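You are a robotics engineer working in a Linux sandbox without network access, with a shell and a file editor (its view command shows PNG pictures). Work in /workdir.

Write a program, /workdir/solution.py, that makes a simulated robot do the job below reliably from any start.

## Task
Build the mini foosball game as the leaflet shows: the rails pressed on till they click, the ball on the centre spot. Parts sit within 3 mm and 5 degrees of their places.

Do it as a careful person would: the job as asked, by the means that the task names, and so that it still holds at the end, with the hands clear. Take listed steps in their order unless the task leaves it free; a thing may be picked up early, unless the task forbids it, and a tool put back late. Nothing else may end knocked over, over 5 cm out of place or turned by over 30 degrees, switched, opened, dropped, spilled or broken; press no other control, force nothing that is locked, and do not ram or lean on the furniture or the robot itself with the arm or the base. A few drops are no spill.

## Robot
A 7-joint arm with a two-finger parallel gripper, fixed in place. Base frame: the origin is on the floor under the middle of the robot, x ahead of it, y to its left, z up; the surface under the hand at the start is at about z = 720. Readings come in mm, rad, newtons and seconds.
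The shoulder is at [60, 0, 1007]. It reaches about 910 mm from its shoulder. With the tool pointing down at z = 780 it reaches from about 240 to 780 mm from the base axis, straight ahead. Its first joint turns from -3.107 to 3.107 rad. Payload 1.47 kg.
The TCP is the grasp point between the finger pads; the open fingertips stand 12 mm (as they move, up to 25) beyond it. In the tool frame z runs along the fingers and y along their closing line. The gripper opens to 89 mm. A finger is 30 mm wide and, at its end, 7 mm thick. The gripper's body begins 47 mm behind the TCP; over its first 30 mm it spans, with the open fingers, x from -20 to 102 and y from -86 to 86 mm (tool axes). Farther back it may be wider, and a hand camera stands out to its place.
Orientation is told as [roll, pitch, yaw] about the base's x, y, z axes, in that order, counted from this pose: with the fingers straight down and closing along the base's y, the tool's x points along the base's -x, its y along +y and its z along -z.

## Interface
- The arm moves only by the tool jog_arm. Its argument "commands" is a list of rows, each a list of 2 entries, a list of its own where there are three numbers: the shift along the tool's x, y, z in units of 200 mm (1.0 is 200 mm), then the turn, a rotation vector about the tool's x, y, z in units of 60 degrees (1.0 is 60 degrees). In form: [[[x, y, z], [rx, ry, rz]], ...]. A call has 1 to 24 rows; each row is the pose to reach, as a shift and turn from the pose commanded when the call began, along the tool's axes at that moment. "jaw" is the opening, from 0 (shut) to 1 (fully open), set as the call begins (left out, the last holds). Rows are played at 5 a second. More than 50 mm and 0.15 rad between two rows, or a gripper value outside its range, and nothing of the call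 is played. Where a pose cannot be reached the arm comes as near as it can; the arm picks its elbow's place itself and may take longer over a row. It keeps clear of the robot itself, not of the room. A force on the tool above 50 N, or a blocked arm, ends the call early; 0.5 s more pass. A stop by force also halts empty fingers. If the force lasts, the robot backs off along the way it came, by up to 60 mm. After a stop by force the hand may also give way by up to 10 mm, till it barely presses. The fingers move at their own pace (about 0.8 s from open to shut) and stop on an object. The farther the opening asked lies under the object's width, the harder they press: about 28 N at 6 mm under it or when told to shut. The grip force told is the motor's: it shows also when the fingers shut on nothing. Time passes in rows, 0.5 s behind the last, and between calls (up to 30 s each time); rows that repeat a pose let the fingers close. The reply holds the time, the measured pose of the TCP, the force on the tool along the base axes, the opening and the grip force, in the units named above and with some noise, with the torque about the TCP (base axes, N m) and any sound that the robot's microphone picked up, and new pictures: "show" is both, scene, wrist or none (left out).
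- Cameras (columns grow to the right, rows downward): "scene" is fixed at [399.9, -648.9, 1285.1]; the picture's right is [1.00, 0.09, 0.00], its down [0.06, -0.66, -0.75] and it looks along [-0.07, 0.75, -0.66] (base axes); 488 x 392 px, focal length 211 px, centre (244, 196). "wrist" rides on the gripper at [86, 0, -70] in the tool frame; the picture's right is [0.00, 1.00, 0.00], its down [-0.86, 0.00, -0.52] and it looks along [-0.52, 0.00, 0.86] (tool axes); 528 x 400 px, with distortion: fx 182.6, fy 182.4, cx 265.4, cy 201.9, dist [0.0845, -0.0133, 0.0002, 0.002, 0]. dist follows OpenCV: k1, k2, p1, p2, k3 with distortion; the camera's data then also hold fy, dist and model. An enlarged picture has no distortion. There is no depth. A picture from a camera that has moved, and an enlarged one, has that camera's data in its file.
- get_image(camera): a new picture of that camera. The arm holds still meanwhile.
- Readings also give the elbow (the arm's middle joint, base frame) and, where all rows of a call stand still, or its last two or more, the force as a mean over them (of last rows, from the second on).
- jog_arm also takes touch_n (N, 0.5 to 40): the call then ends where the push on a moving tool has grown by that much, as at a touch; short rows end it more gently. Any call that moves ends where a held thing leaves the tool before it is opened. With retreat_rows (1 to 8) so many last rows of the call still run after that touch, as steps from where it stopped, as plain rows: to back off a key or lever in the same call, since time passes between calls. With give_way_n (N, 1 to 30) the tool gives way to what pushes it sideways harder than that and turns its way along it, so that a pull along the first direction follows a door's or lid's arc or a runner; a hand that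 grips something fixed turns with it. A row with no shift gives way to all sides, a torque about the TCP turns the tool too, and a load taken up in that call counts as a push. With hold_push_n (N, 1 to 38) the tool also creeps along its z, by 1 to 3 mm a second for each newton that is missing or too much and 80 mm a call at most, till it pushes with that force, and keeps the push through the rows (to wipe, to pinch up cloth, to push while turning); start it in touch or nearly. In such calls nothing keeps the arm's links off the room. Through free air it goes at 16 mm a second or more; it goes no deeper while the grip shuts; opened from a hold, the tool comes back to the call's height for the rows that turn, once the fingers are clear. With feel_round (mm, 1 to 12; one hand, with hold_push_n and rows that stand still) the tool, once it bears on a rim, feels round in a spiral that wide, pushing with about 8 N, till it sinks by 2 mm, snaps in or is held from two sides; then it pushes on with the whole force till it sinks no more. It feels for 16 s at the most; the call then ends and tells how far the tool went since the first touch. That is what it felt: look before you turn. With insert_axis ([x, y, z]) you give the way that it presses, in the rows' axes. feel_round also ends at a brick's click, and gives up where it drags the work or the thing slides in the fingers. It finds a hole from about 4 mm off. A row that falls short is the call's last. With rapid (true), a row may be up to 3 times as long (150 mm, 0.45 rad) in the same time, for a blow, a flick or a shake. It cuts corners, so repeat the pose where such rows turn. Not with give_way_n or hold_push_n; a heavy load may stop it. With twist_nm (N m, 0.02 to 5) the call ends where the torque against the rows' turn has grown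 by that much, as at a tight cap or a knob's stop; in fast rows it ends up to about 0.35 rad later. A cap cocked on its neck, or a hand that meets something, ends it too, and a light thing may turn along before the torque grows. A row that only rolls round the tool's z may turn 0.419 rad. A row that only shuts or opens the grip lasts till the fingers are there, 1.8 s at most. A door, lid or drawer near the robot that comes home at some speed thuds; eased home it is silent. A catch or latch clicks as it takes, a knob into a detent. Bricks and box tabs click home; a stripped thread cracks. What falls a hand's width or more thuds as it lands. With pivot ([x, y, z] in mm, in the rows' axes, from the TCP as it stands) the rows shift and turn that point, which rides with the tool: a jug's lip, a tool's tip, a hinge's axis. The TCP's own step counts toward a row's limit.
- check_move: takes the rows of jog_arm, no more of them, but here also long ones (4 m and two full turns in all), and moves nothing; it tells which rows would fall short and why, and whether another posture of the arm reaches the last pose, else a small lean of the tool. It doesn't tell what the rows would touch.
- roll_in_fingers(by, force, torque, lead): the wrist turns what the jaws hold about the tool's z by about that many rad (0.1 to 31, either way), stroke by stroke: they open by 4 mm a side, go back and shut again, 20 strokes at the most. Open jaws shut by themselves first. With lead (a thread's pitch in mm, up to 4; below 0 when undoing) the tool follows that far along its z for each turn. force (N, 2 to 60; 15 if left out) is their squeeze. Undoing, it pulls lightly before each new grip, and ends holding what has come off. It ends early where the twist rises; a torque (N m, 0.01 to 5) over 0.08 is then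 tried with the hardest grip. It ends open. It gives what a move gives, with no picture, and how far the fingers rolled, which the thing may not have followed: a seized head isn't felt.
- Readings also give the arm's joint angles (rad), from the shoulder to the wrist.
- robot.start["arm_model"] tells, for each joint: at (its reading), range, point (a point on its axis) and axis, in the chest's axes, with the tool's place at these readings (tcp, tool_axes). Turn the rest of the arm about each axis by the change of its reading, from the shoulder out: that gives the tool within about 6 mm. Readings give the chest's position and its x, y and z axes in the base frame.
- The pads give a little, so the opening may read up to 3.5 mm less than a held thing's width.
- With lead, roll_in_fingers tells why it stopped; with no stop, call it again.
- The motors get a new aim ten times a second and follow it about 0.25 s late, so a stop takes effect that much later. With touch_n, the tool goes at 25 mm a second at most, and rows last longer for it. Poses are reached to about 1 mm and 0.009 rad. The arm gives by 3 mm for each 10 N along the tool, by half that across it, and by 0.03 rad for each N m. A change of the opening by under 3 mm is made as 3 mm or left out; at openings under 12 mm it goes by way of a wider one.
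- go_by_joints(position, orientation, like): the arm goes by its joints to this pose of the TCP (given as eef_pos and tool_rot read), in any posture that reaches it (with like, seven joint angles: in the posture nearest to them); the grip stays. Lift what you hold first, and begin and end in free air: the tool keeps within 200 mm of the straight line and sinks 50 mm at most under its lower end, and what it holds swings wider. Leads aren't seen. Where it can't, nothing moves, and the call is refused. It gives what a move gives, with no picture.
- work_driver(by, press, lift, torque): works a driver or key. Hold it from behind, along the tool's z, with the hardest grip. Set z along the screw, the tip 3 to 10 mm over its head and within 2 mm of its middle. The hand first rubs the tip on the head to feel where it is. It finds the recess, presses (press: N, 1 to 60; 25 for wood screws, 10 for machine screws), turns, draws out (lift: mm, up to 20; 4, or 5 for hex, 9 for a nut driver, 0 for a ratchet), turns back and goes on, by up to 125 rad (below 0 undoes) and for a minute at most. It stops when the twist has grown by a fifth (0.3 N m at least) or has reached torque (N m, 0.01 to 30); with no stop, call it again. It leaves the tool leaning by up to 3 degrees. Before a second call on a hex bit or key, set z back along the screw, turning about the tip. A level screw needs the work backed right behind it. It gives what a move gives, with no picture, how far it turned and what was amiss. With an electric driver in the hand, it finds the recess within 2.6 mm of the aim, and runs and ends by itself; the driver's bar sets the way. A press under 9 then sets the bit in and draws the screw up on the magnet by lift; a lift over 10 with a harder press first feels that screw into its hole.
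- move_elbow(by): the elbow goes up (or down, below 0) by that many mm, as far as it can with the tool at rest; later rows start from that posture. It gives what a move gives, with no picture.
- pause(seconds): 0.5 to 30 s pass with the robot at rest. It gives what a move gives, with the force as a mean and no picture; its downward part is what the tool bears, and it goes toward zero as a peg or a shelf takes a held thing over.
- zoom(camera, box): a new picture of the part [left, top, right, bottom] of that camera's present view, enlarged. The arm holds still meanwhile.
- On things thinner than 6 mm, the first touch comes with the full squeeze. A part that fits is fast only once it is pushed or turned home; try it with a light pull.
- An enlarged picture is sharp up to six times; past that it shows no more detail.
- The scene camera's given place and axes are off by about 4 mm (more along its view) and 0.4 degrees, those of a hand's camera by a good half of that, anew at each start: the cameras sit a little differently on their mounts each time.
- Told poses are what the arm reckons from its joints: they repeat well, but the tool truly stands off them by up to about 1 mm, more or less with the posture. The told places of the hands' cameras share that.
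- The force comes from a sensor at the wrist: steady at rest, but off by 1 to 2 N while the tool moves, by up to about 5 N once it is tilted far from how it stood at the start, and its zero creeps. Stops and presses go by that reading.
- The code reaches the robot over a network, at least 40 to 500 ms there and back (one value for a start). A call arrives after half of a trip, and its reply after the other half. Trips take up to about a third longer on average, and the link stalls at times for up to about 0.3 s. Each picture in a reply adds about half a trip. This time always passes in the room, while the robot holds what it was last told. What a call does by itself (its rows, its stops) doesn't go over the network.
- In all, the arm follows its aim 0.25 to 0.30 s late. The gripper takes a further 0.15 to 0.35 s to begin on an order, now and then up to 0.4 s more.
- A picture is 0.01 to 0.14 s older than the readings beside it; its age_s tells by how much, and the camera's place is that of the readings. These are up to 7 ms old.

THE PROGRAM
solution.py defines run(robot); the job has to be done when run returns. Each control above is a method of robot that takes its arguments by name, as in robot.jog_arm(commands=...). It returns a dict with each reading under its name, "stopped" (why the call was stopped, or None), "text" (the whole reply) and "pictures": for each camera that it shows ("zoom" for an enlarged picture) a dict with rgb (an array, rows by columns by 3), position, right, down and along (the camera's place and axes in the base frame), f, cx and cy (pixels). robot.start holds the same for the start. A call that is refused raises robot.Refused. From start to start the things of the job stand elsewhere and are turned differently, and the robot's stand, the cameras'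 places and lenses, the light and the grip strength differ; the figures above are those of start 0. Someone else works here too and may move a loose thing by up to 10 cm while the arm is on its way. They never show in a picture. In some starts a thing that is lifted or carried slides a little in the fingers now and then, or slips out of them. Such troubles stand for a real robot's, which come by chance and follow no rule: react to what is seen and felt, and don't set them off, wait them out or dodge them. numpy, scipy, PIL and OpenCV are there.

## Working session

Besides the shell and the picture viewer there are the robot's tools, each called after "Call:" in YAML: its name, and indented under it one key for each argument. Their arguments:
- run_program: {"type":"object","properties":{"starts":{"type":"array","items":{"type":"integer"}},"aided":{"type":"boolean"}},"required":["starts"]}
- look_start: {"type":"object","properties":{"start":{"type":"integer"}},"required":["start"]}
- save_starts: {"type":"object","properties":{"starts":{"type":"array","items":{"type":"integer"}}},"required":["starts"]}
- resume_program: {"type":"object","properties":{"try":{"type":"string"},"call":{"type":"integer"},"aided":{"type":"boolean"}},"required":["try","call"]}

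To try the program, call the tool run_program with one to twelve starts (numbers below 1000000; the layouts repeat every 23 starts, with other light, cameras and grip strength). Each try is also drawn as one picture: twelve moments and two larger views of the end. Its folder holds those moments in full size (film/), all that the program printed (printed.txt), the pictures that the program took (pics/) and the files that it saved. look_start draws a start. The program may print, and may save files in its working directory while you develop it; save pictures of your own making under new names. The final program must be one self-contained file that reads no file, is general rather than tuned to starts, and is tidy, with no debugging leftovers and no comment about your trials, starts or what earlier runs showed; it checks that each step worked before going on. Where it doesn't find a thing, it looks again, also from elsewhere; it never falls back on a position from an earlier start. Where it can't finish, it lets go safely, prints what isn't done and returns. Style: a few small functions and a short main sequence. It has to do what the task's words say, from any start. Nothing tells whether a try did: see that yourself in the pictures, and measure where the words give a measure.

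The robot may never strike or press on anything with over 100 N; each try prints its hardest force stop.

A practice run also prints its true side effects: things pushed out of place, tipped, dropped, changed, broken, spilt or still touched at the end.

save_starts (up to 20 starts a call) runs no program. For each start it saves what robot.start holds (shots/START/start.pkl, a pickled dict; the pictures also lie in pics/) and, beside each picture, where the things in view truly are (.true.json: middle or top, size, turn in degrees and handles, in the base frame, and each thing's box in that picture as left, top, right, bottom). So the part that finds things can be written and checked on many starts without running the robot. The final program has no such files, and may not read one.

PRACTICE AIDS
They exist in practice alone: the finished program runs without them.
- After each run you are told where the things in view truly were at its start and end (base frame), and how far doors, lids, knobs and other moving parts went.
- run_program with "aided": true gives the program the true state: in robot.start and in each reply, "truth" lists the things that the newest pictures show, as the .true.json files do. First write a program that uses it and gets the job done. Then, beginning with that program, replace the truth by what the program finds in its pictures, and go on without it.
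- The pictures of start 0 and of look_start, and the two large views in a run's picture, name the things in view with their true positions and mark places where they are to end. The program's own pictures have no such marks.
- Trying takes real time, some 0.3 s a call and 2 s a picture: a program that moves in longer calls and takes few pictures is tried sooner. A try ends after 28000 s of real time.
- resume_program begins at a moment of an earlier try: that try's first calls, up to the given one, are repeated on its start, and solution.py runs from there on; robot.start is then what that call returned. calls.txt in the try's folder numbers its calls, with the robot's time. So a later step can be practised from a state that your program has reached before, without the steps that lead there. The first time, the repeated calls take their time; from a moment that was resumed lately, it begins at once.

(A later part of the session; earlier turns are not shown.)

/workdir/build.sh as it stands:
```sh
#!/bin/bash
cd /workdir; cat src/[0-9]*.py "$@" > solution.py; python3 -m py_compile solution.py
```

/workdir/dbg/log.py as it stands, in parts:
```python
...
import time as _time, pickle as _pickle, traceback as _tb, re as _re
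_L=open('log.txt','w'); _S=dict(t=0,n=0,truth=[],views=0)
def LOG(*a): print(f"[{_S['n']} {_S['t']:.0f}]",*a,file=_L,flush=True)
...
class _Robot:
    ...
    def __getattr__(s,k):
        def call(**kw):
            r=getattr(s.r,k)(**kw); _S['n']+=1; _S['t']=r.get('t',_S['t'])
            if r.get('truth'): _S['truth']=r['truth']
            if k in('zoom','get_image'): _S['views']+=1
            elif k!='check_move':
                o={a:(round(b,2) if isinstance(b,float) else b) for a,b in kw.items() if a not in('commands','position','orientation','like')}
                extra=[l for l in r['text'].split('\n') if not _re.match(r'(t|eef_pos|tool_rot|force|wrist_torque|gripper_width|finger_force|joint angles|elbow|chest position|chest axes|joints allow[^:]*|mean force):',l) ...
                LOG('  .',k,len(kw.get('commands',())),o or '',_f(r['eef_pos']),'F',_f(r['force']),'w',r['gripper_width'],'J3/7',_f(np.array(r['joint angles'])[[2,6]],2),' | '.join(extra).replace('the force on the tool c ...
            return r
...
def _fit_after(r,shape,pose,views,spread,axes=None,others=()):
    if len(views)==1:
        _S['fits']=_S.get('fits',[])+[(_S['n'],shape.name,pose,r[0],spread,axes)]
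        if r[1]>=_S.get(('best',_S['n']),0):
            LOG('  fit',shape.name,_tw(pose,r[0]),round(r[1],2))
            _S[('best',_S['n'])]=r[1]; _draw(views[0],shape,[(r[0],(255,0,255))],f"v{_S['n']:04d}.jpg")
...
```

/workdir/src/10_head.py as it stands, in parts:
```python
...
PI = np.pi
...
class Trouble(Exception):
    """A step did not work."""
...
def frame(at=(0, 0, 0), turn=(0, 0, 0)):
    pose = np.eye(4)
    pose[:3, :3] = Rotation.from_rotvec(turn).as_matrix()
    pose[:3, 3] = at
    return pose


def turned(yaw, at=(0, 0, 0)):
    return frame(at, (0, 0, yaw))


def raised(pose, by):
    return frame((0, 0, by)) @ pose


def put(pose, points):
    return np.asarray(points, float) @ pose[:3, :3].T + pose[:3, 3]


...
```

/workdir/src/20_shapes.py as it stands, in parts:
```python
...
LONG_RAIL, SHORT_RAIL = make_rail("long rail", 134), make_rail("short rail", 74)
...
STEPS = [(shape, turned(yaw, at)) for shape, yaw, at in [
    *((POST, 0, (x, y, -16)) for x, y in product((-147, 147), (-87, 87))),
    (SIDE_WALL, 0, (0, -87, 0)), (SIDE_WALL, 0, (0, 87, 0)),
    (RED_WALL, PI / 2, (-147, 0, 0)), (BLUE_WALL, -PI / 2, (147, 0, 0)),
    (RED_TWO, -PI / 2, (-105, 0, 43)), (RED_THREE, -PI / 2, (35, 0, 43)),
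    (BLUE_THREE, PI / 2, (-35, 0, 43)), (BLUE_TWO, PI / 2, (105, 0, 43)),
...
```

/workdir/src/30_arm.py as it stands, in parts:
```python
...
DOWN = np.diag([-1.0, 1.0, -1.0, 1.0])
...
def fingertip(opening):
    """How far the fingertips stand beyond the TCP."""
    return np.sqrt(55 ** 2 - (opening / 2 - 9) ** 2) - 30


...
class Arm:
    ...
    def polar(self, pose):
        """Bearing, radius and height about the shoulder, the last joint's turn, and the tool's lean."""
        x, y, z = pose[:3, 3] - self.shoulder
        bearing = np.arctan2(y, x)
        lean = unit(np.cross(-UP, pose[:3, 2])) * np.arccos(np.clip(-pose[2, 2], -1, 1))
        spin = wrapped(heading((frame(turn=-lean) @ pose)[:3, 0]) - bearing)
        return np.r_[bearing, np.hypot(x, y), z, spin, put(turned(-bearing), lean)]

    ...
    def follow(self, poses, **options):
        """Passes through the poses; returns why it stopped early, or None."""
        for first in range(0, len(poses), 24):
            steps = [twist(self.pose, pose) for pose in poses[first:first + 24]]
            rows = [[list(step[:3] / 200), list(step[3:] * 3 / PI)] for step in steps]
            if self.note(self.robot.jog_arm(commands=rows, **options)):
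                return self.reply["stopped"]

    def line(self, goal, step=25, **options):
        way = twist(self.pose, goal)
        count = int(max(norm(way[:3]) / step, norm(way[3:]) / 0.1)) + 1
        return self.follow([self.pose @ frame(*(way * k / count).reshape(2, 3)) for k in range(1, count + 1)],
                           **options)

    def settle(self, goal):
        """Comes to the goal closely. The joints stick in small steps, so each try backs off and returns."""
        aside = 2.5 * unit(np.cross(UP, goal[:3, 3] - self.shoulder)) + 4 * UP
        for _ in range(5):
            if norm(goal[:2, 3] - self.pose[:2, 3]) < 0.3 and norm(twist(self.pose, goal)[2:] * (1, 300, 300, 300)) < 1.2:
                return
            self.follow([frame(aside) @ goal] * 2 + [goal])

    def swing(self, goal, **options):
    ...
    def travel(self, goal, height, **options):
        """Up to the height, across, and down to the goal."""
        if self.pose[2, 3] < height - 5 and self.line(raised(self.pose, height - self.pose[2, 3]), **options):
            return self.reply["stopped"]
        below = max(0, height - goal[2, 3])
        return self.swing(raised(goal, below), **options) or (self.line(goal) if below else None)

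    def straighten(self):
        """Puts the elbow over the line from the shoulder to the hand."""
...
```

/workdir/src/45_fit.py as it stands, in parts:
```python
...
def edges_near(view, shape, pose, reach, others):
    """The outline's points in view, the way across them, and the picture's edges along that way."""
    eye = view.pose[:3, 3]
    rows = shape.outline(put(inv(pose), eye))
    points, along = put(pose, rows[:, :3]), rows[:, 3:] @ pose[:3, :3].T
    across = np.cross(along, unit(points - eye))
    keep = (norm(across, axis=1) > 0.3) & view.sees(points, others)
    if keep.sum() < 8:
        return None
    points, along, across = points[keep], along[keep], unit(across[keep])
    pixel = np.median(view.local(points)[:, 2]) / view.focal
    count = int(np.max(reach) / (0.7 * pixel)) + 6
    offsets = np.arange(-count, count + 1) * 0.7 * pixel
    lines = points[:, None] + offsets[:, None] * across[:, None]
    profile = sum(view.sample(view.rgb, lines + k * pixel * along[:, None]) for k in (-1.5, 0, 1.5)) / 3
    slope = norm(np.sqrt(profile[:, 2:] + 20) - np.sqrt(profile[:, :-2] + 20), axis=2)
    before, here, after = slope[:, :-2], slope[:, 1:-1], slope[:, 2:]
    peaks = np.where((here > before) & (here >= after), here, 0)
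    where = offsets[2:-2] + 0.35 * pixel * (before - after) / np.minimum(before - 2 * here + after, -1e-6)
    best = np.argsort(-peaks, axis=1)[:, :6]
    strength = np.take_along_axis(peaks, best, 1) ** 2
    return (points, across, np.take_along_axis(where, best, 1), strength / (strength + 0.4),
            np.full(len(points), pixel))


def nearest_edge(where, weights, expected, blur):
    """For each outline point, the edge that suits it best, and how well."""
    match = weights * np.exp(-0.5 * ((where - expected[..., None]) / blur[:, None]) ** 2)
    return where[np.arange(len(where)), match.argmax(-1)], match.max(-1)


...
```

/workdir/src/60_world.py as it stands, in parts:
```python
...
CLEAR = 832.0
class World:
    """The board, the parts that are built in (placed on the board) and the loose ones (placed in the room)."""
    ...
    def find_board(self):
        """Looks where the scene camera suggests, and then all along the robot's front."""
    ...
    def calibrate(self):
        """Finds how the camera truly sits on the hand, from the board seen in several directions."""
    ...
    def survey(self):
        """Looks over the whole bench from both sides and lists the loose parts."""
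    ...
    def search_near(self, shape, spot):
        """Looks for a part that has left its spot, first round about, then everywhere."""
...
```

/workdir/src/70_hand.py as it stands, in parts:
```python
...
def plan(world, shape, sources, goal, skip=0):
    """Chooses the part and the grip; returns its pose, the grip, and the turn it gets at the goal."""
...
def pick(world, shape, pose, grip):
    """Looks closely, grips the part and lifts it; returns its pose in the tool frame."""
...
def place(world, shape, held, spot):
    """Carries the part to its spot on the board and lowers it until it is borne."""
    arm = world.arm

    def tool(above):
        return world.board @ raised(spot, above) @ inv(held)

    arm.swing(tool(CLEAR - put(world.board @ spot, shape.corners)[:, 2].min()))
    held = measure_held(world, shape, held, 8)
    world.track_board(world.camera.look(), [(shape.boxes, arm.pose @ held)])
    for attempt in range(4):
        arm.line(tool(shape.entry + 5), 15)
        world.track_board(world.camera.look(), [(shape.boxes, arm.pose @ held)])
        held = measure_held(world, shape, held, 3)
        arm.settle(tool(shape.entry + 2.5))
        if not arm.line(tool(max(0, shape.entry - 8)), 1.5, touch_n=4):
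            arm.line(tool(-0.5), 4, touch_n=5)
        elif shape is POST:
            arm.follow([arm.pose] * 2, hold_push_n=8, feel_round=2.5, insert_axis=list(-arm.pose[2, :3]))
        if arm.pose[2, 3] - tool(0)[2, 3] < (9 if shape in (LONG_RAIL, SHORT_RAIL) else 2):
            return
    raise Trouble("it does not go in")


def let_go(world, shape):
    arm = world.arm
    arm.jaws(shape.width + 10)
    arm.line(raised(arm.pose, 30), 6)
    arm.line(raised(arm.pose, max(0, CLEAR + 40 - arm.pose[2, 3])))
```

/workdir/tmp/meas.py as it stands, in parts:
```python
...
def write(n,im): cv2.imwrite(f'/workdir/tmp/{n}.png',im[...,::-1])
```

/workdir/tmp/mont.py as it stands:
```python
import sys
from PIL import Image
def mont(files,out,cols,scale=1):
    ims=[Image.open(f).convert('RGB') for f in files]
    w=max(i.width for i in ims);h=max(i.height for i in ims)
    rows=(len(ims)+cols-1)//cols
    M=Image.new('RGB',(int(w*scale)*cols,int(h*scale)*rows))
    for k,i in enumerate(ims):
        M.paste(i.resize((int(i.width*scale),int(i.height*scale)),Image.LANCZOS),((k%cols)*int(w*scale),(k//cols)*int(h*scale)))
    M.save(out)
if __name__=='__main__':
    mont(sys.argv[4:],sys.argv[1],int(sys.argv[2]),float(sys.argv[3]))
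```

```bash
cd /workdir && awk '/PLAN/{c++} c>=1' runs/010_start7/log.txt | cut -c1-480 | head -42
```

```text
[48 96] PLAN corner post 0.0 (268.7 224.8 720.0) grip (0.0 0.0 76.9) lean 0 spin 1.75
[49 132]   . jog_arm 24 {'jaw': 0.4} (262.4 265.0 894.4) F (0.0 0.1 0.2) w 35.6 J3/7 (0.61 -2.09) 
[50 134]   . jog_arm 5 {'jaw': 0.4} (269.1 225.4 882.4) F (0.1 0.2 -0.1) w 35.6 J3/7 (0.56 -2.03) 
[51 134]   fit corner post (-0.35 -0.23 0.00)(0.00 0.00 0.21) 0.77
[51 134]  measure corner post 0.33 (268.3 224.8 720.0)
[52 136]   . jog_arm 2 {'touch_n': 5} (268.2 225.0 849.5) F (0.0 0.2 0.3) w 35.6 J3/7 (0.59 -2.02) 
[53 136]   fit corner post (-0.47 0.00 0.00)(0.00 0.00 0.11) 0.74
[53 136]  measure corner post 0.33 (267.9 225.1 720.0)
[54 140]   . jog_arm 14 {'touch_n': 5} (268.6 224.8 796.3) F (-0.1 0.2 0.1) w 35.6 J3/7 (0.66 -1.96) 
[55 142]   . jog_arm 3 {'jaw': 0.17} (268.6 224.8 796.3) F (0.1 0.1 0.1) w 24.1 J3/7 (0.66 -1.96) 
[56 144]   . jog_arm 6  (267.9 224.7 821.7) F (-0.3 0.0 -0.2) w 24.1 J3/7 (0.66 -2.00) 
[57 145]   . jog_arm 4  (267.9 225.0 908.1) F (0.0 0.5 -0.6) w 24.1 J3/7 (0.53 -2.03) 
[57 145] PICK corner post done
[58 148]   . jog_arm 12  (232.4 428.9 908.5) F (-0.1 -0.1 -0.4) w 24.1 J3/7 (0.99 -1.18) 
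[59 148]   fit corner post (-3.76 0.03 7.13)(-0.06 6.78 0.01) 0.42
[60 148]   fit board (0.24 0.82 -0.11)(0.00 0.00 0.04) 0.82
[61 151]   . jog_arm 7  (229.9 431.8 818.8) F (-1.5 -0.8 2.1) w 24.1 J3/7 (0.84 -0.82) 
[62 151]   fit board (-0.45 -0.31 0.33)(0.00 0.00 0.01) 0.8
[63 151]   fit corner post (0.07 -0.11 -0.02)(-0.06 0.19 0.00) 0.38
[64 152]   . jog_arm 3  (227.7 433.2 818.4) F (-2.3 -1.4 6.6) w 24.1 J3/7 (0.84 -0.81) 
[65 154]   . jog_arm 3  (227.6 433.5 818.3) F (-4.7 -3.4 12.0) w 24.1 J3/7 (0.84 -0.81) 
[66 155]   . jog_arm 3  (227.6 433.4 818.3) F (-7.6 -3.2 17.3) w 24.1 J3/7 (0.84 -0.81) 
[67 156]   . jog_arm 3  (227.8 433.0 818.4) F (-10.5 -2.6 21.5) w 24.1 J3/7 (0.84 -0.81) 
[68 157]   . jog_arm 3  (228.0 433.2 818.4) F (-13.2 -4.4 28.3) w 24.1 J3/7 (0.84 -0.81) 
[69 160]   . jog_arm 9 {'touch_n': 4} (227.2 433.9 811.6) F (-1.3 -1.3 -0.3) w 24.1 J3/7 (0.83 -0.81) stopped in row 8: TOUCH
[70 177]   . jog_arm 2 {'hold_push_n': 8, 'feel_round': 2.5, 'insert_axis': [np.float64(0.11871933896243492), np.float64(-0.001985854379370315), np.float64(0.9929258657818852)]} (222.3 437.9 806.5) F (-2.1 -2.8 6.4) w 24.1 J3/7 (0.81 -0.77) the tool went since the first touch: [-4.1, 3.8, -4.2]
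[71 178]   . jog_arm 1  (230.1 432.9 814.8) F (-0.4 -0.1 -0.3) w 24.1 J3/7 (0.82 -0.82) 
[72 178]   fit board (-0.19 0.01 0.09)(0.00 0.00 -0.07) 0.81
[73 178]   fit corner post (-1.98 -0.18 -0.20)(0.01 0.85 -0.01) 0.27
[74 179]   . jog_arm 3  (230.1 431.0 816.4) F (0.1 -0.1 -0.4) w 24.1 J3/7 (0.82 -0.81) 
[75 180]   . jog_arm 3  (229.7 433.0 816.2) F (-0.2 0.2 -0.2) w 24.1 J3/7 (0.82 -0.80) 
[76 182]   . jog_arm 3  (229.6 431.7 815.8) F (0.1 0.3 -0.5) w 24.1 J3/7 (0.82 -0.80) 
[77 183]   . jog_arm 3  (229.9 431.7 817.0) F (-0.1 0.3 -0.1) w 24.1 J3/7 (0.82 -0.80) 
[78 184]   . jog_arm 3  (230.5 433.0 815.6) F (-0.1 0.2 0.0) w 24.1 J3/7 (0.81 -0.80) 
[79 186]   . jog_arm 7 {'touch_n': 4} (229.5 432.1 810.3) F (-1.6 -0.2 0.8) w 24.1 J3/7 (0.81 -0.79) stopped in row 6: TOUCH
[80 203]   . jog_arm 2 {'hold_push_n': 8, 'feel_round': 2.5, 'insert_axis': [np.float64(0.13558114487825276), np.float64(0.004953810586389079), np.float64(0.9907538609130808)]} (224.3 432.3 808.8) F (-4.4 -3.5 7.8) w 24.1 J3/7 (0.79 -0.74) the tool went since the first touch: [-4.8, 0.2, -1.5]
[81 204]   . jog_arm 1  (230.7 432.3 814.8) F (0.1 0.1 -0.4) w 24.1 J3/7 (0.81 -0.80) 
[82 204]   fit board (-0.09 -0.56 -0.15)(0.00 0.00 0.21) 0.8
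[83 204]   fit corner post (0.36 0.22 -1.81)(-0.04 1.25 0.02) 0.26
[84 206]   . jog_arm 3  (227.9 432.2 818.3) F (0.0 0.2 -0.2) w 24.1 J3/7 (0.81 -0.79) 
[85 207]   . jog_arm 3  (227.7 432.0 818.0) F (0.0 0.1 -0.3) w 24.1 J3/7 (0.80 -0.78) 
[86 208]   . jog_arm 3  (228.2 431.9 817.2) F (0.1 0.1 -0.5) w 24.1 J3/7 (0.81 -0.79) 
```

```bash
cd /workdir && ls runs/010_start7/pics | tail -4 && python3 - <<'EOF'
p='/workdir/src/45_fit.py'; s=open(p).read()
a=s.index("def nearest_edge(")
s=s[:a]+'''class Matching:
    """Outline points and the edges near them. A step of the pose moves the points by lever @ step."""

    def __init__(self, lever, where, weights, pixel):
        self.lever, self.where, self.weights, self.pixel = lever, where, weights, pixel

    def match(self, steps, slack):
        """After each step: the edge that suits each point best, and how well."""
        blur = np.maximum(slack * norm(self.lever, axis=1), 0.7 * self.pixel + 0.1)[:, None]
        match = self.weights * np.exp(-0.5 * ((self.where - (steps @ self.lever.T)[..., None]) / blur) ** 2)
        return self.where[np.arange(len(blur)), match.argmax(-1)], match.max(-1)

    def best(self, steps, slack, count=1):
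        score = self.match(steps, slack)[1].mean(1) - 0.003 * (steps ** 2).sum(1)
        return steps[np.argsort(-score)[:count]]

    def refine(self, steps, slacks, moved=0):
        for slack in slacks:
            edge, match = self.match(steps, slack)
            trust = self.lever.T * (match / (self.pixel + 0.2) ** 2)[:, None] * min(1, 100 / len(self.pixel))
            pull = trust @ edge[..., None] - np.reshape(moved, (-1, 1))
            steps = np.linalg.solve(trust @ self.lever + np.eye(6), pull)[..., 0]
        return steps

    def search(self):
        """The step, within the whole spread, that lays most of the outline on edges."""
        some = slice(None, None, len(self.lever) // 250 + 1)
        rough = Matching(self.lever[some], self.where[some], self.weights[some], self.pixel[some])
        steps = rough.best(np.random.default_rng(0).uniform(-1, 1, (1500, 6)), 0.08, 40)
        steps = rough.refine(np.vstack([steps, np.zeros((1, 6))]), (0.1, 0.06, 0.06, 0.03, 0.03, 0, 0))
        step = self.best(steps, 0)
        for axis in np.eye(6)[self.lever.any(0)]:
            step = self.best(np.vstack([step, step + (np.linspace(-1, 1, 61)[:, None] - step) * axis]), 0.02)
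        return step


def fit(shape, pose, views, spread, axes=None, others=()):
    """Moves the pose onto the edges in the views; returns it and the share of its outline that is seen.

    spread: how far off the pose may be, along and about the given axes (by default its own).
    """
    axes, spread = (pose if axes is None else axes), np.array(spread, float)
    start, moved = pose, np.zeros(6)
    reach = spread[:3].max() + spread[3:].max() * shape.size
    for share in (1, 0.2, 0.05):
        found = [edges_near(view, shape, pose, reach * share + 0.5, others) for view in views]
        if not any(found):
            return start, 0.0
        points, across, *edges = map(np.concatenate, zip(*filter(None, found)))
        across = across @ axes[:3, :3]
        matching = Matching(np.c_[across, np.cross(put(inv(axes), points), across)] * spread, *edges)
        step = matching.refine(matching.search() if share == 1 else np.zeros((1, 6)), (0.02, 0, 0, 0), moved)
        moved = moved + step[0]
        pose = axes @ frame(*(moved * spread).reshape(2, 3)) @ inv(axes) @ start
    return pose, matching.match(step, 0)[1].mean()


'''
s=s.replace("int(np.max(reach) /","int(reach /").replace("[:, :6]","[:, :8]")
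open(p,'w').write(s)
p='/workdir/src/70_hand.py'; s=open(p).read()
s=s.replace("arm.line(tool(shape.entry + 5), 15)","arm.line(tool(shape.entry + 25), 20)\n        arm.line(tool(shape.entry + 5), 5, touch_n=5)")
open(p,'w').write(s)
p='/workdir/src/30_arm.py'; s=open(p).read()
s=s.replace("            self.follow([frame(aside) @ goal] * 2 + [goal])\n","            if self.follow([frame(aside) @ goal] * 2 + [goal], touch_n=4):\n                return\n")
open(p,'w').write(s)
p='/workdir/dbg/log.py'; s=open(p).read()
s=s.replace("""        _S['fits']=_S.get('fits',[])+[(_S['n'],shape.name,pose,r[0],spread,axes)]
""","""        v=views[0]; _pickle.dump(dict(n=_S['n'],shape=shape.name,pose=pose,got=r,spread=spread,axes=axes,others=others,view=(v.focal,v.centre,v.pose,v.hand,v.opening)),_F); _F.flush()
""").replace("_L=open('log.txt','w');","_L=open('log.txt','w'); _F=open('fits.pkl','wb');").replace("('commands','position'","('commands','insert_axis','position'")
open(p,'w').write(s)
EOF
./build.sh dbg/log.py
```

```text
115_zoom.json
115_zoom.png
116_zoom.json
116_zoom.png
```

Call:
run_program:
  starts: [7]

```text
start 7: the program ran to its end; ended at 352 s after 185 calls; force stops 0; side effects: none; picture: runs/011_start7/film.png
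truly, at the start (base frame, mm): game board middle [399.0, 399.0, 732.0], turned -41.0 degrees; corner post middle [150.0, 347.0, 762.0], turned -31.0 degrees; corner post middle [108.0, 381.0, 762.0], turned -24.0 degrees; corner post middle [267.0, 226.0, 762.0], turned -32.0 degrees; corner post middle [398.0, 68.0, 762.0], turned 111.0 degrees; side wall middle [522.0, 212.0, 754.0], turned 44.0 degrees; red goal wall middle [351.0, 228.0, 750.0], turned -47.0 degrees; side wall middle [552.0, 181.0, 754.0], turned 44.0 degrees; blue goal wall middle [205.0, 359.0, 750.0], turned -44.0 degrees; red two-player rod middle [142.0, 535.0, 758.0], turned -45.0 degrees; blue three-player rod middle [134.0, 604.0, 758.0], turned 135.0 degrees; red three-player rod middle [65.0, 611.0, 758.0], turned -45.0 degrees; blue two-player rod middle [210.0, 527.0, 758.0], turned 135.0 degrees; small ball middle [-24.0, 629.0, 734.0], turned -72.0 degrees; long rail middle [578.0, 122.0, 728.0], turned 45.0 degrees; short rail middle [596.0, -18.0, 728.0], turned 57.0 degrees
truly, at the end (base frame, mm): game board middle [399.0, 399.0, 732.0], turned -41.0 degrees; corner post middle [567.0, 369.0, 770.0], turned 49.0 degrees; corner post middle [345.0, 562.0, 770.0], turned -41.0 degrees; corner post middle [231.0, 430.0, 770.0], turned -41.0 degrees; corner post middle [453.0, 237.0, 770.0], turned 139.0 degrees; side wall middle [342.0, 334.0, 774.0], turned 139.0 degrees; red goal wall middle [351.0, 228.0, 750.0], turned -47.0 degrees; side wall middle [552.0, 180.0, 754.0], turned 43.0 degrees; blue goal wall middle [205.0, 359.0, 750.0], turned -44.0 degrees; red two-player rod middle [142.0, 535.0, 758.0], turned -45.0 degrees; blue three-player rod middle [134.0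, 604.0, 758.0], turned 135.0 degrees; red three-player rod middle [65.0, 611.0, 758.0], turned -45.0 degrees; blue two-player rod middle [210.0, 527.0, 758.0], turned 135.0 degrees; small ball middle [-24.0, 629.0, 734.0], turned -72.0 degrees; long rail middle [578.0, 122.0, 728.0], turned 45.0 degrees; short rail middle [596.0, -18.0, 728.0], turned 57.0 degrees
^^^^^^
  File "solution.py", line 872, in build
    held = pick(world, shape, pose, grip)
  File "solution.py", line 910, in w
    try: r=f(*a,**k)
           ~^^^^^^^^
  File "solution.py", line 815, in pick
    check_grip(arm, shape)
    ~~~~~~~~~~^^^^^^^^^^^^
  File "solution.py", line 821, in check_grip
    raise Trouble("it is not in the fingers")
<run_path>.Trouble: it is not in the fingers
```

```bash
cd /workdir && awk '/PLAN/{c++} c>=1 && c<5' runs/011_start7/log.txt | grep -E "fit|stopped|feel|PLAN" | cut -c1-200 | head -50;  awk '/PLAN/{c++} c>=5' runs/011_start7/log.txt | cut -c1-200 | head -45
```

```text
[48 97] PLAN corner post 0.0 (268.5 224.8 720.0) grip (0.0 0.0 76.9) lean 0 spin 1.76
[51 135]   fit corner post (-0.20 -0.20 0.00)(0.00 0.00 0.01) 0.75
[53 137]   fit corner post (-0.33 -0.06 0.00)(0.00 0.00 0.04) 0.74
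[59 149]   fit corner post (1.37 -0.36 -0.73)(-0.36 -0.42 0.05) 0.55
[60 149]   fit board (0.24 0.57 -0.07)(0.00 0.00 0.03) 0.8
[63 152]   fit board (-0.16 -0.36 -0.04)(0.00 0.00 -0.02) 0.82
[64 152]   fit corner post (-0.15 -0.12 0.23)(-0.23 -0.12 0.02) 0.61
[70 160]   . jog_arm 7 {'touch_n': 4} (232.6 429.1 820.3) F (0.5 -0.2 0.5) w 24.1 J3/7 (0.88 -0.99) stopped in row 4: TOUCH
[71 164]   . jog_arm 2 {'hold_push_n': 8, 'feel_round': 2.5} (232.6 428.5 805.3) F (-0.2 0.2 0.2) w 24.1 J3/7 (0.83 -0.94) the tool went since the first touch: [0.0, -0.8, -15.3] | stopped in row 2: i
[74 168] PLAN corner post 0.0 (110.0 380.1 720.0) grip (0.0 0.0 76.9) lean 0 spin 1.26
[77 172]   fit corner post (-0.28 -0.35 0.00)(0.00 0.00 0.93) 0.72
[79 174]   fit corner post (0.03 0.29 0.00)(0.00 0.00 0.00) 0.73
[85 187]   fit corner post (0.23 -0.18 0.28)(-0.28 -0.60 0.03) 0.67
[86 187]   fit board (-0.25 0.10 0.46)(0.00 0.00 -0.03) 0.78
[89 190]   fit board (0.03 -0.03 0.11)(0.00 0.00 0.05) 0.81
[90 190]   fit corner post (-0.18 -0.09 0.07)(-0.12 0.06 0.02) 0.67
[96 199]   . jog_arm 7 {'touch_n': 4} (347.8 559.3 819.3) F (0.0 -0.5 0.5) w 24.1 J3/7 (0.74 -1.00) stopped in row 6: TOUCH
[97 203]   . jog_arm 2 {'hold_push_n': 8, 'feel_round': 2.5} (347.2 559.8 804.5) F (0.2 -0.3 -0.2) w 24.1 J3/7 (0.72 -0.99) the tool went since the first touch: [-0.3, 0.0, -14.9] | stopped in row 2: 
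[100 207] PLAN corner post 0.0 (398.6 66.7 720.0) grip (0.0 0.0 76.9) lean 0 spin 1.76
[104 215]   fit corner post (-0.15 -0.45 0.00)(0.00 0.00 -1.00) 0.7
[106 218]   fit corner post (-0.32 0.25 0.00)(0.00 0.00 -0.07) 0.62
[112 229]   fit corner post (2.23 -0.31 -1.04)(-0.30 -0.57 0.03) 0.5
[113 229]   fit board (-0.20 -0.50 -0.58)(0.00 0.00 -0.04) 0.91
[116 233]   fit board (-0.18 0.15 -0.02)(0.00 0.00 0.05) 0.92
[117 233]   fit corner post (-0.19 -0.17 0.30)(-0.27 -0.17 0.03) 0.58
[119 236]   . jog_arm 7 {'touch_n': 4} (453.3 236.2 820.0) F (0.1 0.0 -0.1) w 24.1 J3/7 (0.78 -1.69) stopped in row 5: TOUCH
[120 239]   . jog_arm 2 {'hold_push_n': 8, 'feel_round': 2.5} (453.1 236.3 805.5) F (0.0 -0.1 0.1) w 24.1 J3/7 (0.75 -1.65) the tool went since the first touch: [0.0, -0.2, -14.6] | stopped in row 2: 
[123 243] PLAN corner post 0.0 (151.9 346.1 720.0) grip (0.0 0.0 76.9) lean 0 spin -0.28
[126 250]   fit corner post (0.36 -0.31 0.00)(0.00 0.00 -0.64) 0.66
[128 252]   fit corner post (0.03 -0.13 0.00)(0.00 0.00 0.04) 0.63
[135 267]   fit corner post (4.01 -0.26 -0.61)(-0.30 -0.50 0.03) 0.65
[136 267]   fit board (0.29 0.14 0.38)(0.00 0.00 -0.03) 0.91
[139 271]   fit board (-0.24 -0.08 -0.18)(0.00 0.00 0.01) 0.93
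[140 271]   fit corner post (-0.17 -0.06 0.20)(-0.11 -0.09 0.02) 0.65
[146 279]   . jog_arm 8 {'touch_n': 4} (566.0 369.4 820.2) F (0.0 -0.5 0.0) w 24.1 J3/7 (0.59 -1.54) stopped in row 5: TOUCH
[147 283]   . jog_arm 2 {'hold_push_n': 8, 'feel_round': 2.5} (565.6 368.5 805.1) F (0.3 -0.1 0.3) w 24.1 J3/7 (0.58 -1.52) the tool went since the first touch: [-0.7, -0.7, -15.1] | stopped in row 2:
[150 288] PLAN side wall 0.0 (523.5 210.9 724.0) grip (0.0 0.0 58.7) lean 0 spin 0.34
[151 290]   . jog_arm 1 {'jaw': 0.2} (566.1 368.1 882.0) F (0.4 0.5 -0.3) w 17.9 J3/7 (0.62 -1.56) 
[152 295]   . jog_arm 23 {'jaw': 0.2} (523.3 211.3 881.3) F (0.0 0.1 -0.2) w 17.9 J3/7 (0.52 -0.23) 
[153 295]   fit side wall (0.41 -0.47 0.00)(0.00 0.00 0.00) 0.85
[153 295]  measure side wall 0.46 (522.8 210.9 724.0)
[154 298]   . jog_arm 3 {'touch_n': 5} (522.4 210.7 829.2) F (0.1 0.0 -0.1) w 17.9 J3/7 (0.48 -0.18) 
[155 298]   fit side wall (-0.11 0.16 0.00)(0.00 0.00 0.03) 0.84
[155 298]  measure side wall 0.35 (523.0 210.9 724.0)
[156 302]   . jog_arm 14 {'touch_n': 5} (523.7 210.9 782.8) F (0.1 0.1 -0.2) w 17.9 J3/7 (0.43 -0.12) 
[157 304]   . jog_arm 3 {'jaw': 0.0} (523.6 210.9 782.6) F (0.2 0.2 -0.3) w 5.9 J3/7 (0.43 -0.12) 
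[158 305]   . jog_arm 6  (523.2 210.2 807.8) F (0.2 0.2 -0.8) w 5.9 J3/7 (0.46 -0.15) 
[159 307]   . jog_arm 4  (522.7 211.5 890.5) F (0.6 0.0 -1.2) w 5.9 J3/7 (0.50 -0.22) 
[159 307] PICK side wall done
[160 312]   . jog_arm 23  (342.9 332.6 890.1) F (0.2 0.0 -0.9) w 5.9 J3/7 (0.74 -1.57) 
[161 312]   fit side wall (2.10 0.09 0.22)(-0.01 0.05 -0.04) 0.71
[162 312]   fit board (0.30 0.13 -0.17)(0.00 0.00 0.01) 0.88
[163 313]   . jog_arm 1  (342.6 333.4 895.3) F (-0.1 0.0 -1.0) w 5.9 J3/7 (0.74 -1.58) 
[164 315]   . jog_arm 5 {'touch_n': 5} (342.1 333.9 875.2) F (0.1 0.0 -0.7) w 5.9 J3/7 (0.74 -1.54) 
[165 315]   fit board (0.07 -0.14 -0.12)(0.00 0.00 -0.00) 0.9
[166 315]   fit side wall (0.02 -0.01 0.01)(-0.00 -0.03 -0.01) 0.71
[167 317]   . jog_arm 3 {'touch_n': 4} (341.6 333.7 871.5) F (0.1 0.2 -0.6) w 5.9 J3/7 (0.74 -1.53) 
[168 318]   . jog_arm 3 {'touch_n': 4} (342.1 333.5 873.4) F (0.2 0.0 -0.7) w 5.9 J3/7 (0.74 -1.55) 
[169 319]   . jog_arm 3 {'touch_n': 4} (340.8 334.2 872.3) F (0.2 0.0 -0.5) w 5.9 J3/7 (0.74 -1.52) 
[170 320]   . jog_arm 3 {'touch_n': 4} (342.7 333.1 871.8) F (0.3 0.4 -1.0) w 5.9 J3/7 (0.74 -1.53) 
[171 322]   . jog_arm 3 {'touch_n': 4} (341.7 333.6 872.5) F (0.2 0.0 -0.4) w 5.9 J3/7 (0.74 -1.54) 
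[172 324]   . jog_arm 8 {'touch_n': 4} (342.1 333.6 861.6) F (0.0 -0.1 -0.8) w 5.9 J3/7 (0.73 -1.52) 
[173 328]   . jog_arm 16 {'touch_n': 5} (341.3 333.8 802.4) F (-0.9 -0.5 2.6) w 5.9 J3/7 (0.75 -1.35) 
[173 328] PLACE side wall done
[174 330]   . jog_arm 3 {'jaw': 0.18} (341.3 333.7 802.4) F (0.0 0.3 0.1) w 16.0 J3/7 (0.75 -1.35) 
[175 332]   . jog_arm 6  (341.7 334.3 831.6) F (0.2 0.4 -0.1) w 16.0 J3/7 (0.80 -1.44) 
[176 333]   . jog_arm 2  (341.0 333.2 871.8) F (0.3 -0.2 -0.1) w 16.0 J3/7 (0.83 -1.54) 
[176 333] PLAN side wall 0.0 (553.6 179.2 724.0) grip (0.0 0.0 58.7) lean 0 spin 0.42
[177 335]   . jog_arm 1 {'jaw': 0.2} (341.4 334.3 882.2) F (0.2 0.2 0.2) w 18.8 J3/7 (0.82 -1.55) 
[178 340]   . jog_arm 23 {'jaw': 0.2} (553.2 178.6 881.2) F (0.2 0.2 0.2) w 18.8 J3/7 (0.47 -0.30) 
[179 340]   fit side wall (0.01 1.09 0.00)(0.00 0.00 -0.42) 0.83
[179 340]  measure side wall 0.45 (554.3 178.4 724.0)
[180 343]   . jog_arm 3 {'touch_n': 5} (554.5 178.2 829.1) F (0.3 0.1 0.1) w 18.8 J3/7 (0.44 -0.26) 
[181 343]   fit side wall (0.28 -0.04 0.00)(0.00 0.00 -0.00) 0.8
[181 343]  measure side wall 0.33 (554.1 178.2 724.0)
[182 347]   . jog_arm 14 {'touch_n': 5} (554.3 178.5 783.0) F (0.2 0.1 0.1) w 18.8 J3/7 (0.43 -0.19) 
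[183 348]   . jog_arm 3 {'jaw': 0.0} (554.2 178.5 782.9) F (0.2 0.1 -0.2) w 5.9 J3/7 (0.43 -0.20) 
[184 350]   . jog_arm 5  (554.0 177.8 807.7) F (0.2 0.4 -1.0) w 5.9 J3/7 (0.45 -0.22) 
[185 352]   . jog_arm 4  (554.7 179.4 891.0) F (0.2 0.1 -0.2) w 0.0 J3/7 (0.50 -0.28) heard: thud | stopped in row 4: the held thing left the tool; the commanded pose is now the measured one
[185 352] TROUBLE in pick it is not in the fingers
[185 352] Traceback (most recent call last):
```

```bash
cd /workdir && python3 - <<'EOF'
p='/workdir/src/70_hand.py'; s=open(p).read()
s+='''def press(world, shape, spot):
    """Presses a rail down with shut fingers until it clicks."""
    arm = world.arm
    top = world.board @ spot @ frame((0, 0, 16))
    tool = min((top @ turned(flip) @ frame((0, 0, fingertip(0))) @ DOWN for flip in (0, PI)),
               key=lambda pose: abs(arm.polar(pose)[3]))
    arm.travel(raised(tool, 30), CLEAR + 35, jaw=0)
    arm.line(raised(tool, 10), 5, touch_n=5)
    for k in range(16):
        arm.follow([raised(arm.pose, -1.5)])
        if abs(arm.reply["force"][2]) > 44 or arm.pose[2, 3] < tool[2, 3] - 5:
            break
    arm.line(raised(tool, 50))


'''
open(p,'w').write(s)
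EOF
cat > src/90_run.py <<'EOF'
def build(world, shape, spot):
    for attempt in range(4):
        if not any(kind is shape for kind, _ in world.loose):
            world.survey()
        sources = [pose for kind, pose in world.loose if kind is shape]
        if not sources:
            raise Trouble("it was not found")
        cost, pose, grip, twin = plan(world, shape, sources, world.board @ spot)
        try:
            held = pick(world, shape, pose, grip)
            place(world, shape, held, spot @ twin)
        except Trouble:
            let_go(world, shape)
            world.search_near(shape, world.arm.pose[:3, 3])
            continue
        let_go(world, shape)
        world.built.append((shape, spot))
        if shape in (LONG_RAIL, SHORT_RAIL):
            press(world, shape, spot)
        return
    raise Trouble("gave up")


def run(robot):
    world = World(robot)
    world.arm.straighten()
    world.find_board()
    world.calibrate()
    world.survey()
    for shape, spot in STEPS:
        build(world, shape, spot)
EOF
./build.sh dbg/log.py
```

```text
(no output)
```

Call:
run_program:
  starts: [7,30]

```text
start 7: the program ran to its end; ended at 529 s after 279 calls; force stops 0; side effects: none; picture: runs/012_start7/film.png
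truly, at the start (base frame, mm): game board middle [399.0, 399.0, 732.0], turned -41.0 degrees; corner post middle [150.0, 347.0, 762.0], turned -31.0 degrees; corner post middle [108.0, 381.0, 762.0], turned -24.0 degrees; corner post middle [267.0, 226.0, 762.0], turned -32.0 degrees; corner post middle [398.0, 68.0, 762.0], turned 111.0 degrees; side wall middle [522.0, 212.0, 754.0], turned 44.0 degrees; red goal wall middle [351.0, 228.0, 750.0], turned -47.0 degrees; side wall middle [552.0, 181.0, 754.0], turned 44.0 degrees; blue goal wall middle [205.0, 359.0, 750.0], turned -44.0 degrees; red two-player rod middle [142.0, 535.0, 758.0], turned -45.0 degrees; blue three-player rod middle [134.0, 604.0, 758.0], turned 135.0 degrees; red three-player rod middle [65.0, 611.0, 758.0], turned -45.0 degrees; blue two-player rod middle [210.0, 527.0, 758.0], turned 135.0 degrees; small ball middle [-24.0, 629.0, 734.0], turned -72.0 degrees; long rail middle [578.0, 122.0, 728.0], turned 45.0 degrees; short rail middle [596.0, -18.0, 728.0], turned 57.0 degrees
truly, at the end (base frame, mm): game board middle [398.0, 396.0, 732.0], turned -41.0 degrees; corner post middle [566.0, 367.0, 770.0], turned 49.0 degrees; corner post middle [343.0, 558.0, 770.0], turned -41.0 degrees; corner post middle [230.0, 426.0, 770.0], turned -41.0 degrees; corner post middle [453.0, 234.0, 770.0], turned 139.0 degrees; side wall middle [316.0, 288.0, 742.0], turned 137.0 degrees; red goal wall middle [324.0, 202.0, 733.0], turned -46.0 degrees; side wall middle [342.0, 330.0, 774.0], turned 140.0 degrees; blue goal wall middle [198.0, 353.0, 750.0], turned -43.0 degrees; red two-player rod middle [142.0, 535.0, 758.0], turned -45.0 degrees; blue three-player rod middle [134.0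, 604.0, 758.0], turned 135.0 degrees; red three-player rod middle [65.0, 611.0, 758.0], turned -45.0 degrees; blue two-player rod middle [210.0, 527.0, 758.0], turned 135.0 degrees; small ball middle [-24.0, 629.0, 734.0], turned -72.0 degrees; long rail middle [578.0, 122.0, 728.0], turned 45.0 degrees; short rail middle [596.0, -18.0, 728.0], turned 57.0 degrees
Traceback (most recent call last):
  File "solution.py", line 964, in run
    try: _run(_Robot(robot))
         ~~~~^^^^^^^^^^^^^^^
  File "solution.py", line 912, in run
    build(world, shape, spot)
    ~~~~~^^^^^^^^^^^^^^^^^^^^
  File "solution.py", line 888, in build
    raise Trouble("it was not found")
<run_path>.Trouble: it was not found

start 30: the program ran to its end; ended at 604 s after 321 calls; force stops 0; side effects: none; picture: runs/012_start30/film.png
truly, at the start (base frame, mm): game board middle [399.0, 399.0, 732.0], turned -41.0 degrees; corner post middle [150.0, 347.0, 762.0], turned -31.0 degrees; corner post middle [108.0, 381.0, 762.0], turned -24.0 degrees; corner post middle [267.0, 226.0, 762.0], turned -32.0 degrees; corner post middle [398.0, 68.0, 762.0], turned 111.0 degrees; side wall middle [522.0, 212.0, 754.0], turned 44.0 degrees; red goal wall middle [351.0, 228.0, 750.0], turned -47.0 degrees; side wall middle [552.0, 181.0, 754.0], turned 44.0 degrees; blue goal wall middle [205.0, 359.0, 750.0], turned -44.0 degrees; red two-player rod middle [142.0, 535.0, 758.0], turned -45.0 degrees; blue three-player rod middle [134.0, 604.0, 758.0], turned 135.0 degrees; red three-player rod middle [65.0, 611.0, 758.0], turned -45.0 degrees; blue two-player rod middle [210.0, 527.0, 758.0], turned 135.0 degrees; small ball middle [-24.0, 629.0, 734.0], turned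 -72.0 degrees; long rail middle [578.0, 122.0, 728.0], turned 45.0 degrees; short rail middle [596.0, -18.0, 728.0], turned 57.0 degrees
truly, at the end (base frame, mm): game board middle [399.0, 398.0, 732.0], turned -41.0 degrees; corner post middle [567.0, 368.0, 770.0], turned 49.0 degrees; corner post middle [344.0, 560.0, 770.0], turned -41.0 degrees; corner post middle [230.0, 429.0, 770.0], turned -41.0 degrees; corner post middle [453.0, 236.0, 770.0], turned -41.0 degrees; side wall middle [344.0, 317.0, 747.0], turned 123.0 degrees; red goal wall middle [349.0, 226.0, 750.0], turned -50.0 degrees; side wall middle [344.0, 332.0, 811.0], turned 140.0 degrees; blue goal wall middle [205.0, 359.0, 750.0], turned -44.0 degrees; red two-player rod middle [142.0, 535.0, 758.0], turned -45.0 degrees; blue three-player rod middle [134.0, 604.0, 758.0], turned 135.0 degrees; red three-player rod middle [65.0, 611.0, 758.0], turned -45.0 degrees; blue two-player rod middle [210.0, 527.0, 758.0], turned 135.0 degrees; small ball middle [-24.0, 629.0, 734.0], turned -72.0 degrees; long rail middle [578.0, 122.0, 728.0], turned 45.0 degrees; short rail middle [596.0, -18.0, 728.0], turned 57.0 degrees
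Traceback (most recent call last):
  File "solution.py", line 964, in run
    try: _run(_Robot(robot))
         ~~~~^^^^^^^^^^^^^^^
  File "solution.py", line 912, in run
    build(world, shape, spot)
    ~~~~~^^^^^^^^^^^^^^^^^^^^
  File "solution.py", line 888, in build
    raise Trouble("it was not found")
<run_path>.Trouble: it was not found
```

```bash
cd /workdir && for s in 7 30; do echo == $s; awk '/PLAN/{c++} c>=5' runs/012_start$s/log.txt | grep -E "PLAN|TROUBLE|stopped|heard|fit side|done|SURVEY" | cut -c1-220 | head -40; done
```

```text
== 7
[154 330] PLAN side wall 0.0 (523.5 210.8 724.0) grip (0.0 0.0 58.7) lean 0 spin 0.34
[157 338]   fit side wall (0.51 -0.39 0.00)(0.00 0.00 0.00) 0.84
[159 341]   fit side wall (-0.14 -0.12 0.00)(0.00 0.00 0.06) 0.82
[163 349] PICK side wall done
[165 355]   fit side wall (1.77 0.07 0.52)(-0.03 0.05 0.01) 0.66
[170 358]   fit side wall (-3.53 0.33 1.95)(-0.03 1.42 -0.11) 0.69
[176 367]   . jog_arm 8 {'touch_n': 4} (342.9 328.9 863.7) F (-0.4 0.0 0.1) w 5.9 J3/7 (0.62 -1.50) stopped in row 8: TOUCH
[180 369]   fit side wall (-2.52 -0.04 0.19)(-0.00 1.00 -0.12) 0.72
[187 380]   . jog_arm 16 {'touch_n': 5} (344.5 327.8 835.0) F (0.0 0.5 0.5) w 5.9 J3/7 (0.60 -1.43) stopped in row 9: TOUCH
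[191 383]   fit side wall (6.47 -0.24 -1.07)(0.03 -3.42 -0.20) 0.6
[198 395]   . jog_arm 16 {'touch_n': 5} (341.7 329.9 834.5) F (0.0 0.1 -0.8) w 5.9 J3/7 (0.59 -1.52) stopped in row 10: TOUCH
[202 398]   fit side wall (-1.23 0.28 2.92)(0.00 -2.18 -0.16) 0.56
[208 408]   . jog_arm 16 {'touch_n': 5} (344.1 327.3 834.0) F (0.2 0.2 0.4) w 5.9 J3/7 (0.58 -1.59) stopped in row 9: TOUCH
[208 408] TROUBLE in place it does not go in
[222 432] PLAN side wall 0.0 (553.6 179.0 724.0) grip (0.0 0.0 58.7) lean 0 spin 0.42
[225 442]   fit side wall (-0.14 0.24 0.00)(0.00 0.00 0.08) 0.85
[227 445]   fit side wall (0.32 -0.09 0.00)(0.00 0.00 0.00) 0.82
[231 454] PICK side wall done
[233 459]   fit side wall (1.58 0.11 0.49)(-0.02 -0.30 0.02) 0.68
[238 462]   fit side wall (-0.07 0.02 0.02)(-0.00 0.02 0.03) 0.7
[245 475] PLACE side wall done
[279 529] SURVEY missing ['side wall', 'red goal wall']
== 30
[152 324] PLAN side wall 0.0 (522.7 213.1 724.0) grip (0.0 0.0 58.7) lean 0 spin 0.33
[155 332]   fit side wall (0.09 -0.30 0.00)(0.00 0.00 0.08) 0.79
[157 335]   fit side wall (0.07 -0.28 0.00)(0.00 0.00 0.01) 0.8
[161 344] PICK side wall done
[163 350]   fit side wall (-0.93 0.18 1.49)(-0.01 0.99 -0.18) 0.59
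[168 353]   fit side wall (-1.61 -0.02 1.10)(0.00 0.45 -0.06) 0.58
[174 363]   . jog_arm 7 {'touch_n': 4} (343.7 332.6 862.8) F (0.0 -0.2 0.4) w 6.1 J3/7 (-0.06 -1.52) stopped in row 7: TOUCH
[178 366]   fit side wall (-0.08 0.00 -0.07)(-0.00 -0.21 -0.03) 0.56
[185 378]   . jog_arm 16 {'touch_n': 5} (342.9 332.4 834.2) F (-0.4 0.1 2.0) w 6.1 J3/7 (-0.04 -1.54) stopped in row 9: TOUCH
[189 381]   fit side wall (0.80 0.20 -3.89)(-0.01 -2.75 0.14) 0.5
[196 393]   . jog_arm 16 {'touch_n': 5} (345.3 330.9 834.3) F (0.0 0.0 1.6) w 6.1 J3/7 (-0.02 -1.61) stopped in row 10: TOUCH
[200 396]   fit side wall (-0.64 -0.03 -4.28)(-0.00 0.25 0.01) 0.53
[207 409]   . jog_arm 15 {'touch_n': 5} (346.0 330.7 834.4) F (0.7 -0.8 1.3) w 6.1 J3/7 (0.00 -1.60) stopped in row 11: TOUCH
[207 409] TROUBLE in place it does not go in
[221 434] PLAN side wall 0.0 (553.1 181.6 724.0) grip (0.0 0.0 58.7) lean 0 spin 0.41
[224 445]   fit side wall (0.11 -0.42 0.00)(0.00 0.00 0.06) 0.82
[226 448]   fit side wall (-0.22 0.11 0.00)(0.00 0.00 -0.03) 0.8
[230 457] PICK side wall done
[232 462]   fit side wall (-0.59 0.23 1.45)(-0.00 1.21 -0.15) 0.5
[237 466]   fit side wall (0.19 -0.01 -0.26)(0.01 -0.12 -0.08) 0.48
[244 479]   . jog_arm 16 {'touch_n': 5} (341.8 333.3 808.9) F (0.3 -0.3 1.4) w 6.1 J3/7 (0.04 -1.54) stopped in row 16: TOUCH
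[248 483]   fit side wall (-0.14 0.04 0.16)(0.00 0.13 -0.02) 0.49
[255 494]   . jog_arm 16 {'touch_n': 5} (340.7 334.5 840.7) F (0.6 -0.3 1.7) w 6.1 J3/7 (0.06 -1.52) stopped in row 8: TOUCH
[259 498]   fit side wall (0.49 -0.08 -2.62)(0.02 -1.81 -0.10) 0.34
[266 510]   . jog_arm 16 {'touch_n': 5} (342.8 333.1 840.4) F (0.5 -0.5 1.3) w 6.1 J3/7 (0.08 -1.57) stopped in row 9: TOUCH
[270 513]   fit side wall (2.24 -0.06 -0.73)(0.00 0.09 -0.07) 0.32
[277 525]   . jog_arm 16 {'touch_n': 5} (341.1 334.7 840.9) F (0.8 -0.4 1.3) w 6.1 J3/7 (0.10 -1.56) stopped in row 9: TOUCH
[277 525] TROUBLE in place it does not go in
[321 603] SURVEY missing ['side wall']
```

```bash
cd /workdir/runs && python3 ../tmp/mont.py ../tmp/o.png 3 1 012_start7/v0165.jpg 012_start7/v0170.jpg 012_start7/v0169.jpg 012_start7/v0191.jpg 012_start30/v0168.jpg 012_start30/v0167.jpg; awk '/PLAN/{c++} c==5' 012_start7/log.txt | sed -n 14,42p | cut -c1-170
```

```text
[164 355]   . jog_arm 23  (342.4 329.6 890.3) F (0.3 0.0 -1.0) w 5.9 J3/7 (0.62 -1.58) 
[165 355]   fit side wall (1.77 0.07 0.52)(-0.03 0.05 0.01) 0.66
[166 355]   fit board (0.14 -0.26 -0.25)(0.00 0.00 -0.02) 0.88
[167 356]   . jog_arm 1  (341.2 330.2 895.7) F (0.3 0.4 -1.0) w 5.9 J3/7 (0.62 -1.59) 
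[168 358]   . jog_arm 5 {'touch_n': 5} (341.6 329.4 874.7) F (0.0 -0.1 -0.8) w 5.9 J3/7 (0.62 -1.56) 
[169 358]   fit board (-0.04 0.17 -0.25)(0.00 0.00 -0.02) 0.9
[170 358]   fit side wall (-3.53 0.33 1.95)(-0.03 1.42 -0.11) 0.69
[171 359]   . jog_arm 3 {'touch_n': 4} (342.8 328.6 870.5) F (0.0 0.2 -0.8) w 5.9 J3/7 (0.62 -1.52) 
[172 360]   . jog_arm 3 {'touch_n': 4} (342.8 328.1 870.2) F (0.3 0.3 -1.2) w 5.9 J3/7 (0.62 -1.53) 
[173 362]   . jog_arm 3 {'touch_n': 4} (342.7 328.3 870.9) F (0.3 0.2 -0.6) w 5.9 J3/7 (0.62 -1.52) 
[174 363]   . jog_arm 3 {'touch_n': 4} (342.7 328.4 870.0) F (0.3 -0.1 -0.7) w 5.9 J3/7 (0.62 -1.53) 
[175 364]   . jog_arm 3 {'touch_n': 4} (342.4 328.5 870.7) F (0.2 0.2 -0.6) w 5.9 J3/7 (0.62 -1.52) 
[176 367]   . jog_arm 8 {'touch_n': 4} (342.9 328.9 863.7) F (-0.4 0.0 0.1) w 5.9 J3/7 (0.62 -1.50) stopped in row 8: TOUCH
[177 368]   . jog_arm 2  (342.7 328.2 893.0) F (0.0 0.3 -0.8) w 5.9 J3/7 (0.61 -1.56) 
[178 369]   . jog_arm 4 {'touch_n': 5} (342.6 327.9 872.6) F (-0.1 0.1 -0.9) w 5.9 J3/7 (0.61 -1.54) 
[179 369]   fit board (0.04 0.10 0.18)(0.00 0.00 0.02) 0.9
[180 369]   fit side wall (-2.52 -0.04 0.19)(-0.00 1.00 -0.12) 0.72
[181 371]   . jog_arm 3 {'touch_n': 4} (344.4 327.6 870.5) F (0.2 0.0 -0.9) w 5.9 J3/7 (0.62 -1.51) 
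[182 372]   . jog_arm 3 {'touch_n': 4} (344.3 327.3 871.4) F (-0.1 0.1 -0.9) w 5.9 J3/7 (0.61 -1.51) 
[183 373]   . jog_arm 3 {'touch_n': 4} (342.8 327.4 869.9) F (-0.1 0.0 -0.7) w 5.9 J3/7 (0.62 -1.49) 
[184 374]   . jog_arm 3 {'touch_n': 4} (344.1 327.6 870.2) F (-0.3 -0.2 -0.7) w 5.9 J3/7 (0.61 -1.51) 
[185 376]   . jog_arm 3 {'touch_n': 4} (344.3 327.3 870.8) F (0.0 -0.1 -1.1) w 5.9 J3/7 (0.61 -1.52) 
[186 378]   . jog_arm 8 {'touch_n': 4} (344.1 327.8 861.3) F (-0.3 0.1 1.3) w 5.9 J3/7 (0.61 -1.48) 
[187 380]   . jog_arm 16 {'touch_n': 5} (344.5 327.8 835.0) F (0.0 0.5 0.5) w 5.9 J3/7 (0.60 -1.43) stopped in row 9: TOUCH
[188 382]   . jog_arm 3  (344.2 327.0 893.3) F (0.1 0.2 -0.7) w 5.9 J3/7 (0.61 -1.56) 
[189 383]   . jog_arm 5 {'touch_n': 5} (343.8 328.1 872.5) F (0.1 0.0 -0.8) w 5.9 J3/7 (0.61 -1.51) 
[190 383]   fit board (0.05 0.16 0.11)(0.00 0.00 0.00) 0.89
[191 383]   fit side wall (6.47 -0.24 -1.07)(0.03 -3.42 -0.20) 0.6
[192 385]   . jog_arm 3 {'touch_n': 4} (342.2 329.0 872.4) F (-0.1 0.1 -0.7) w 5.9 J3/7 (0.61 -1.59) 
```

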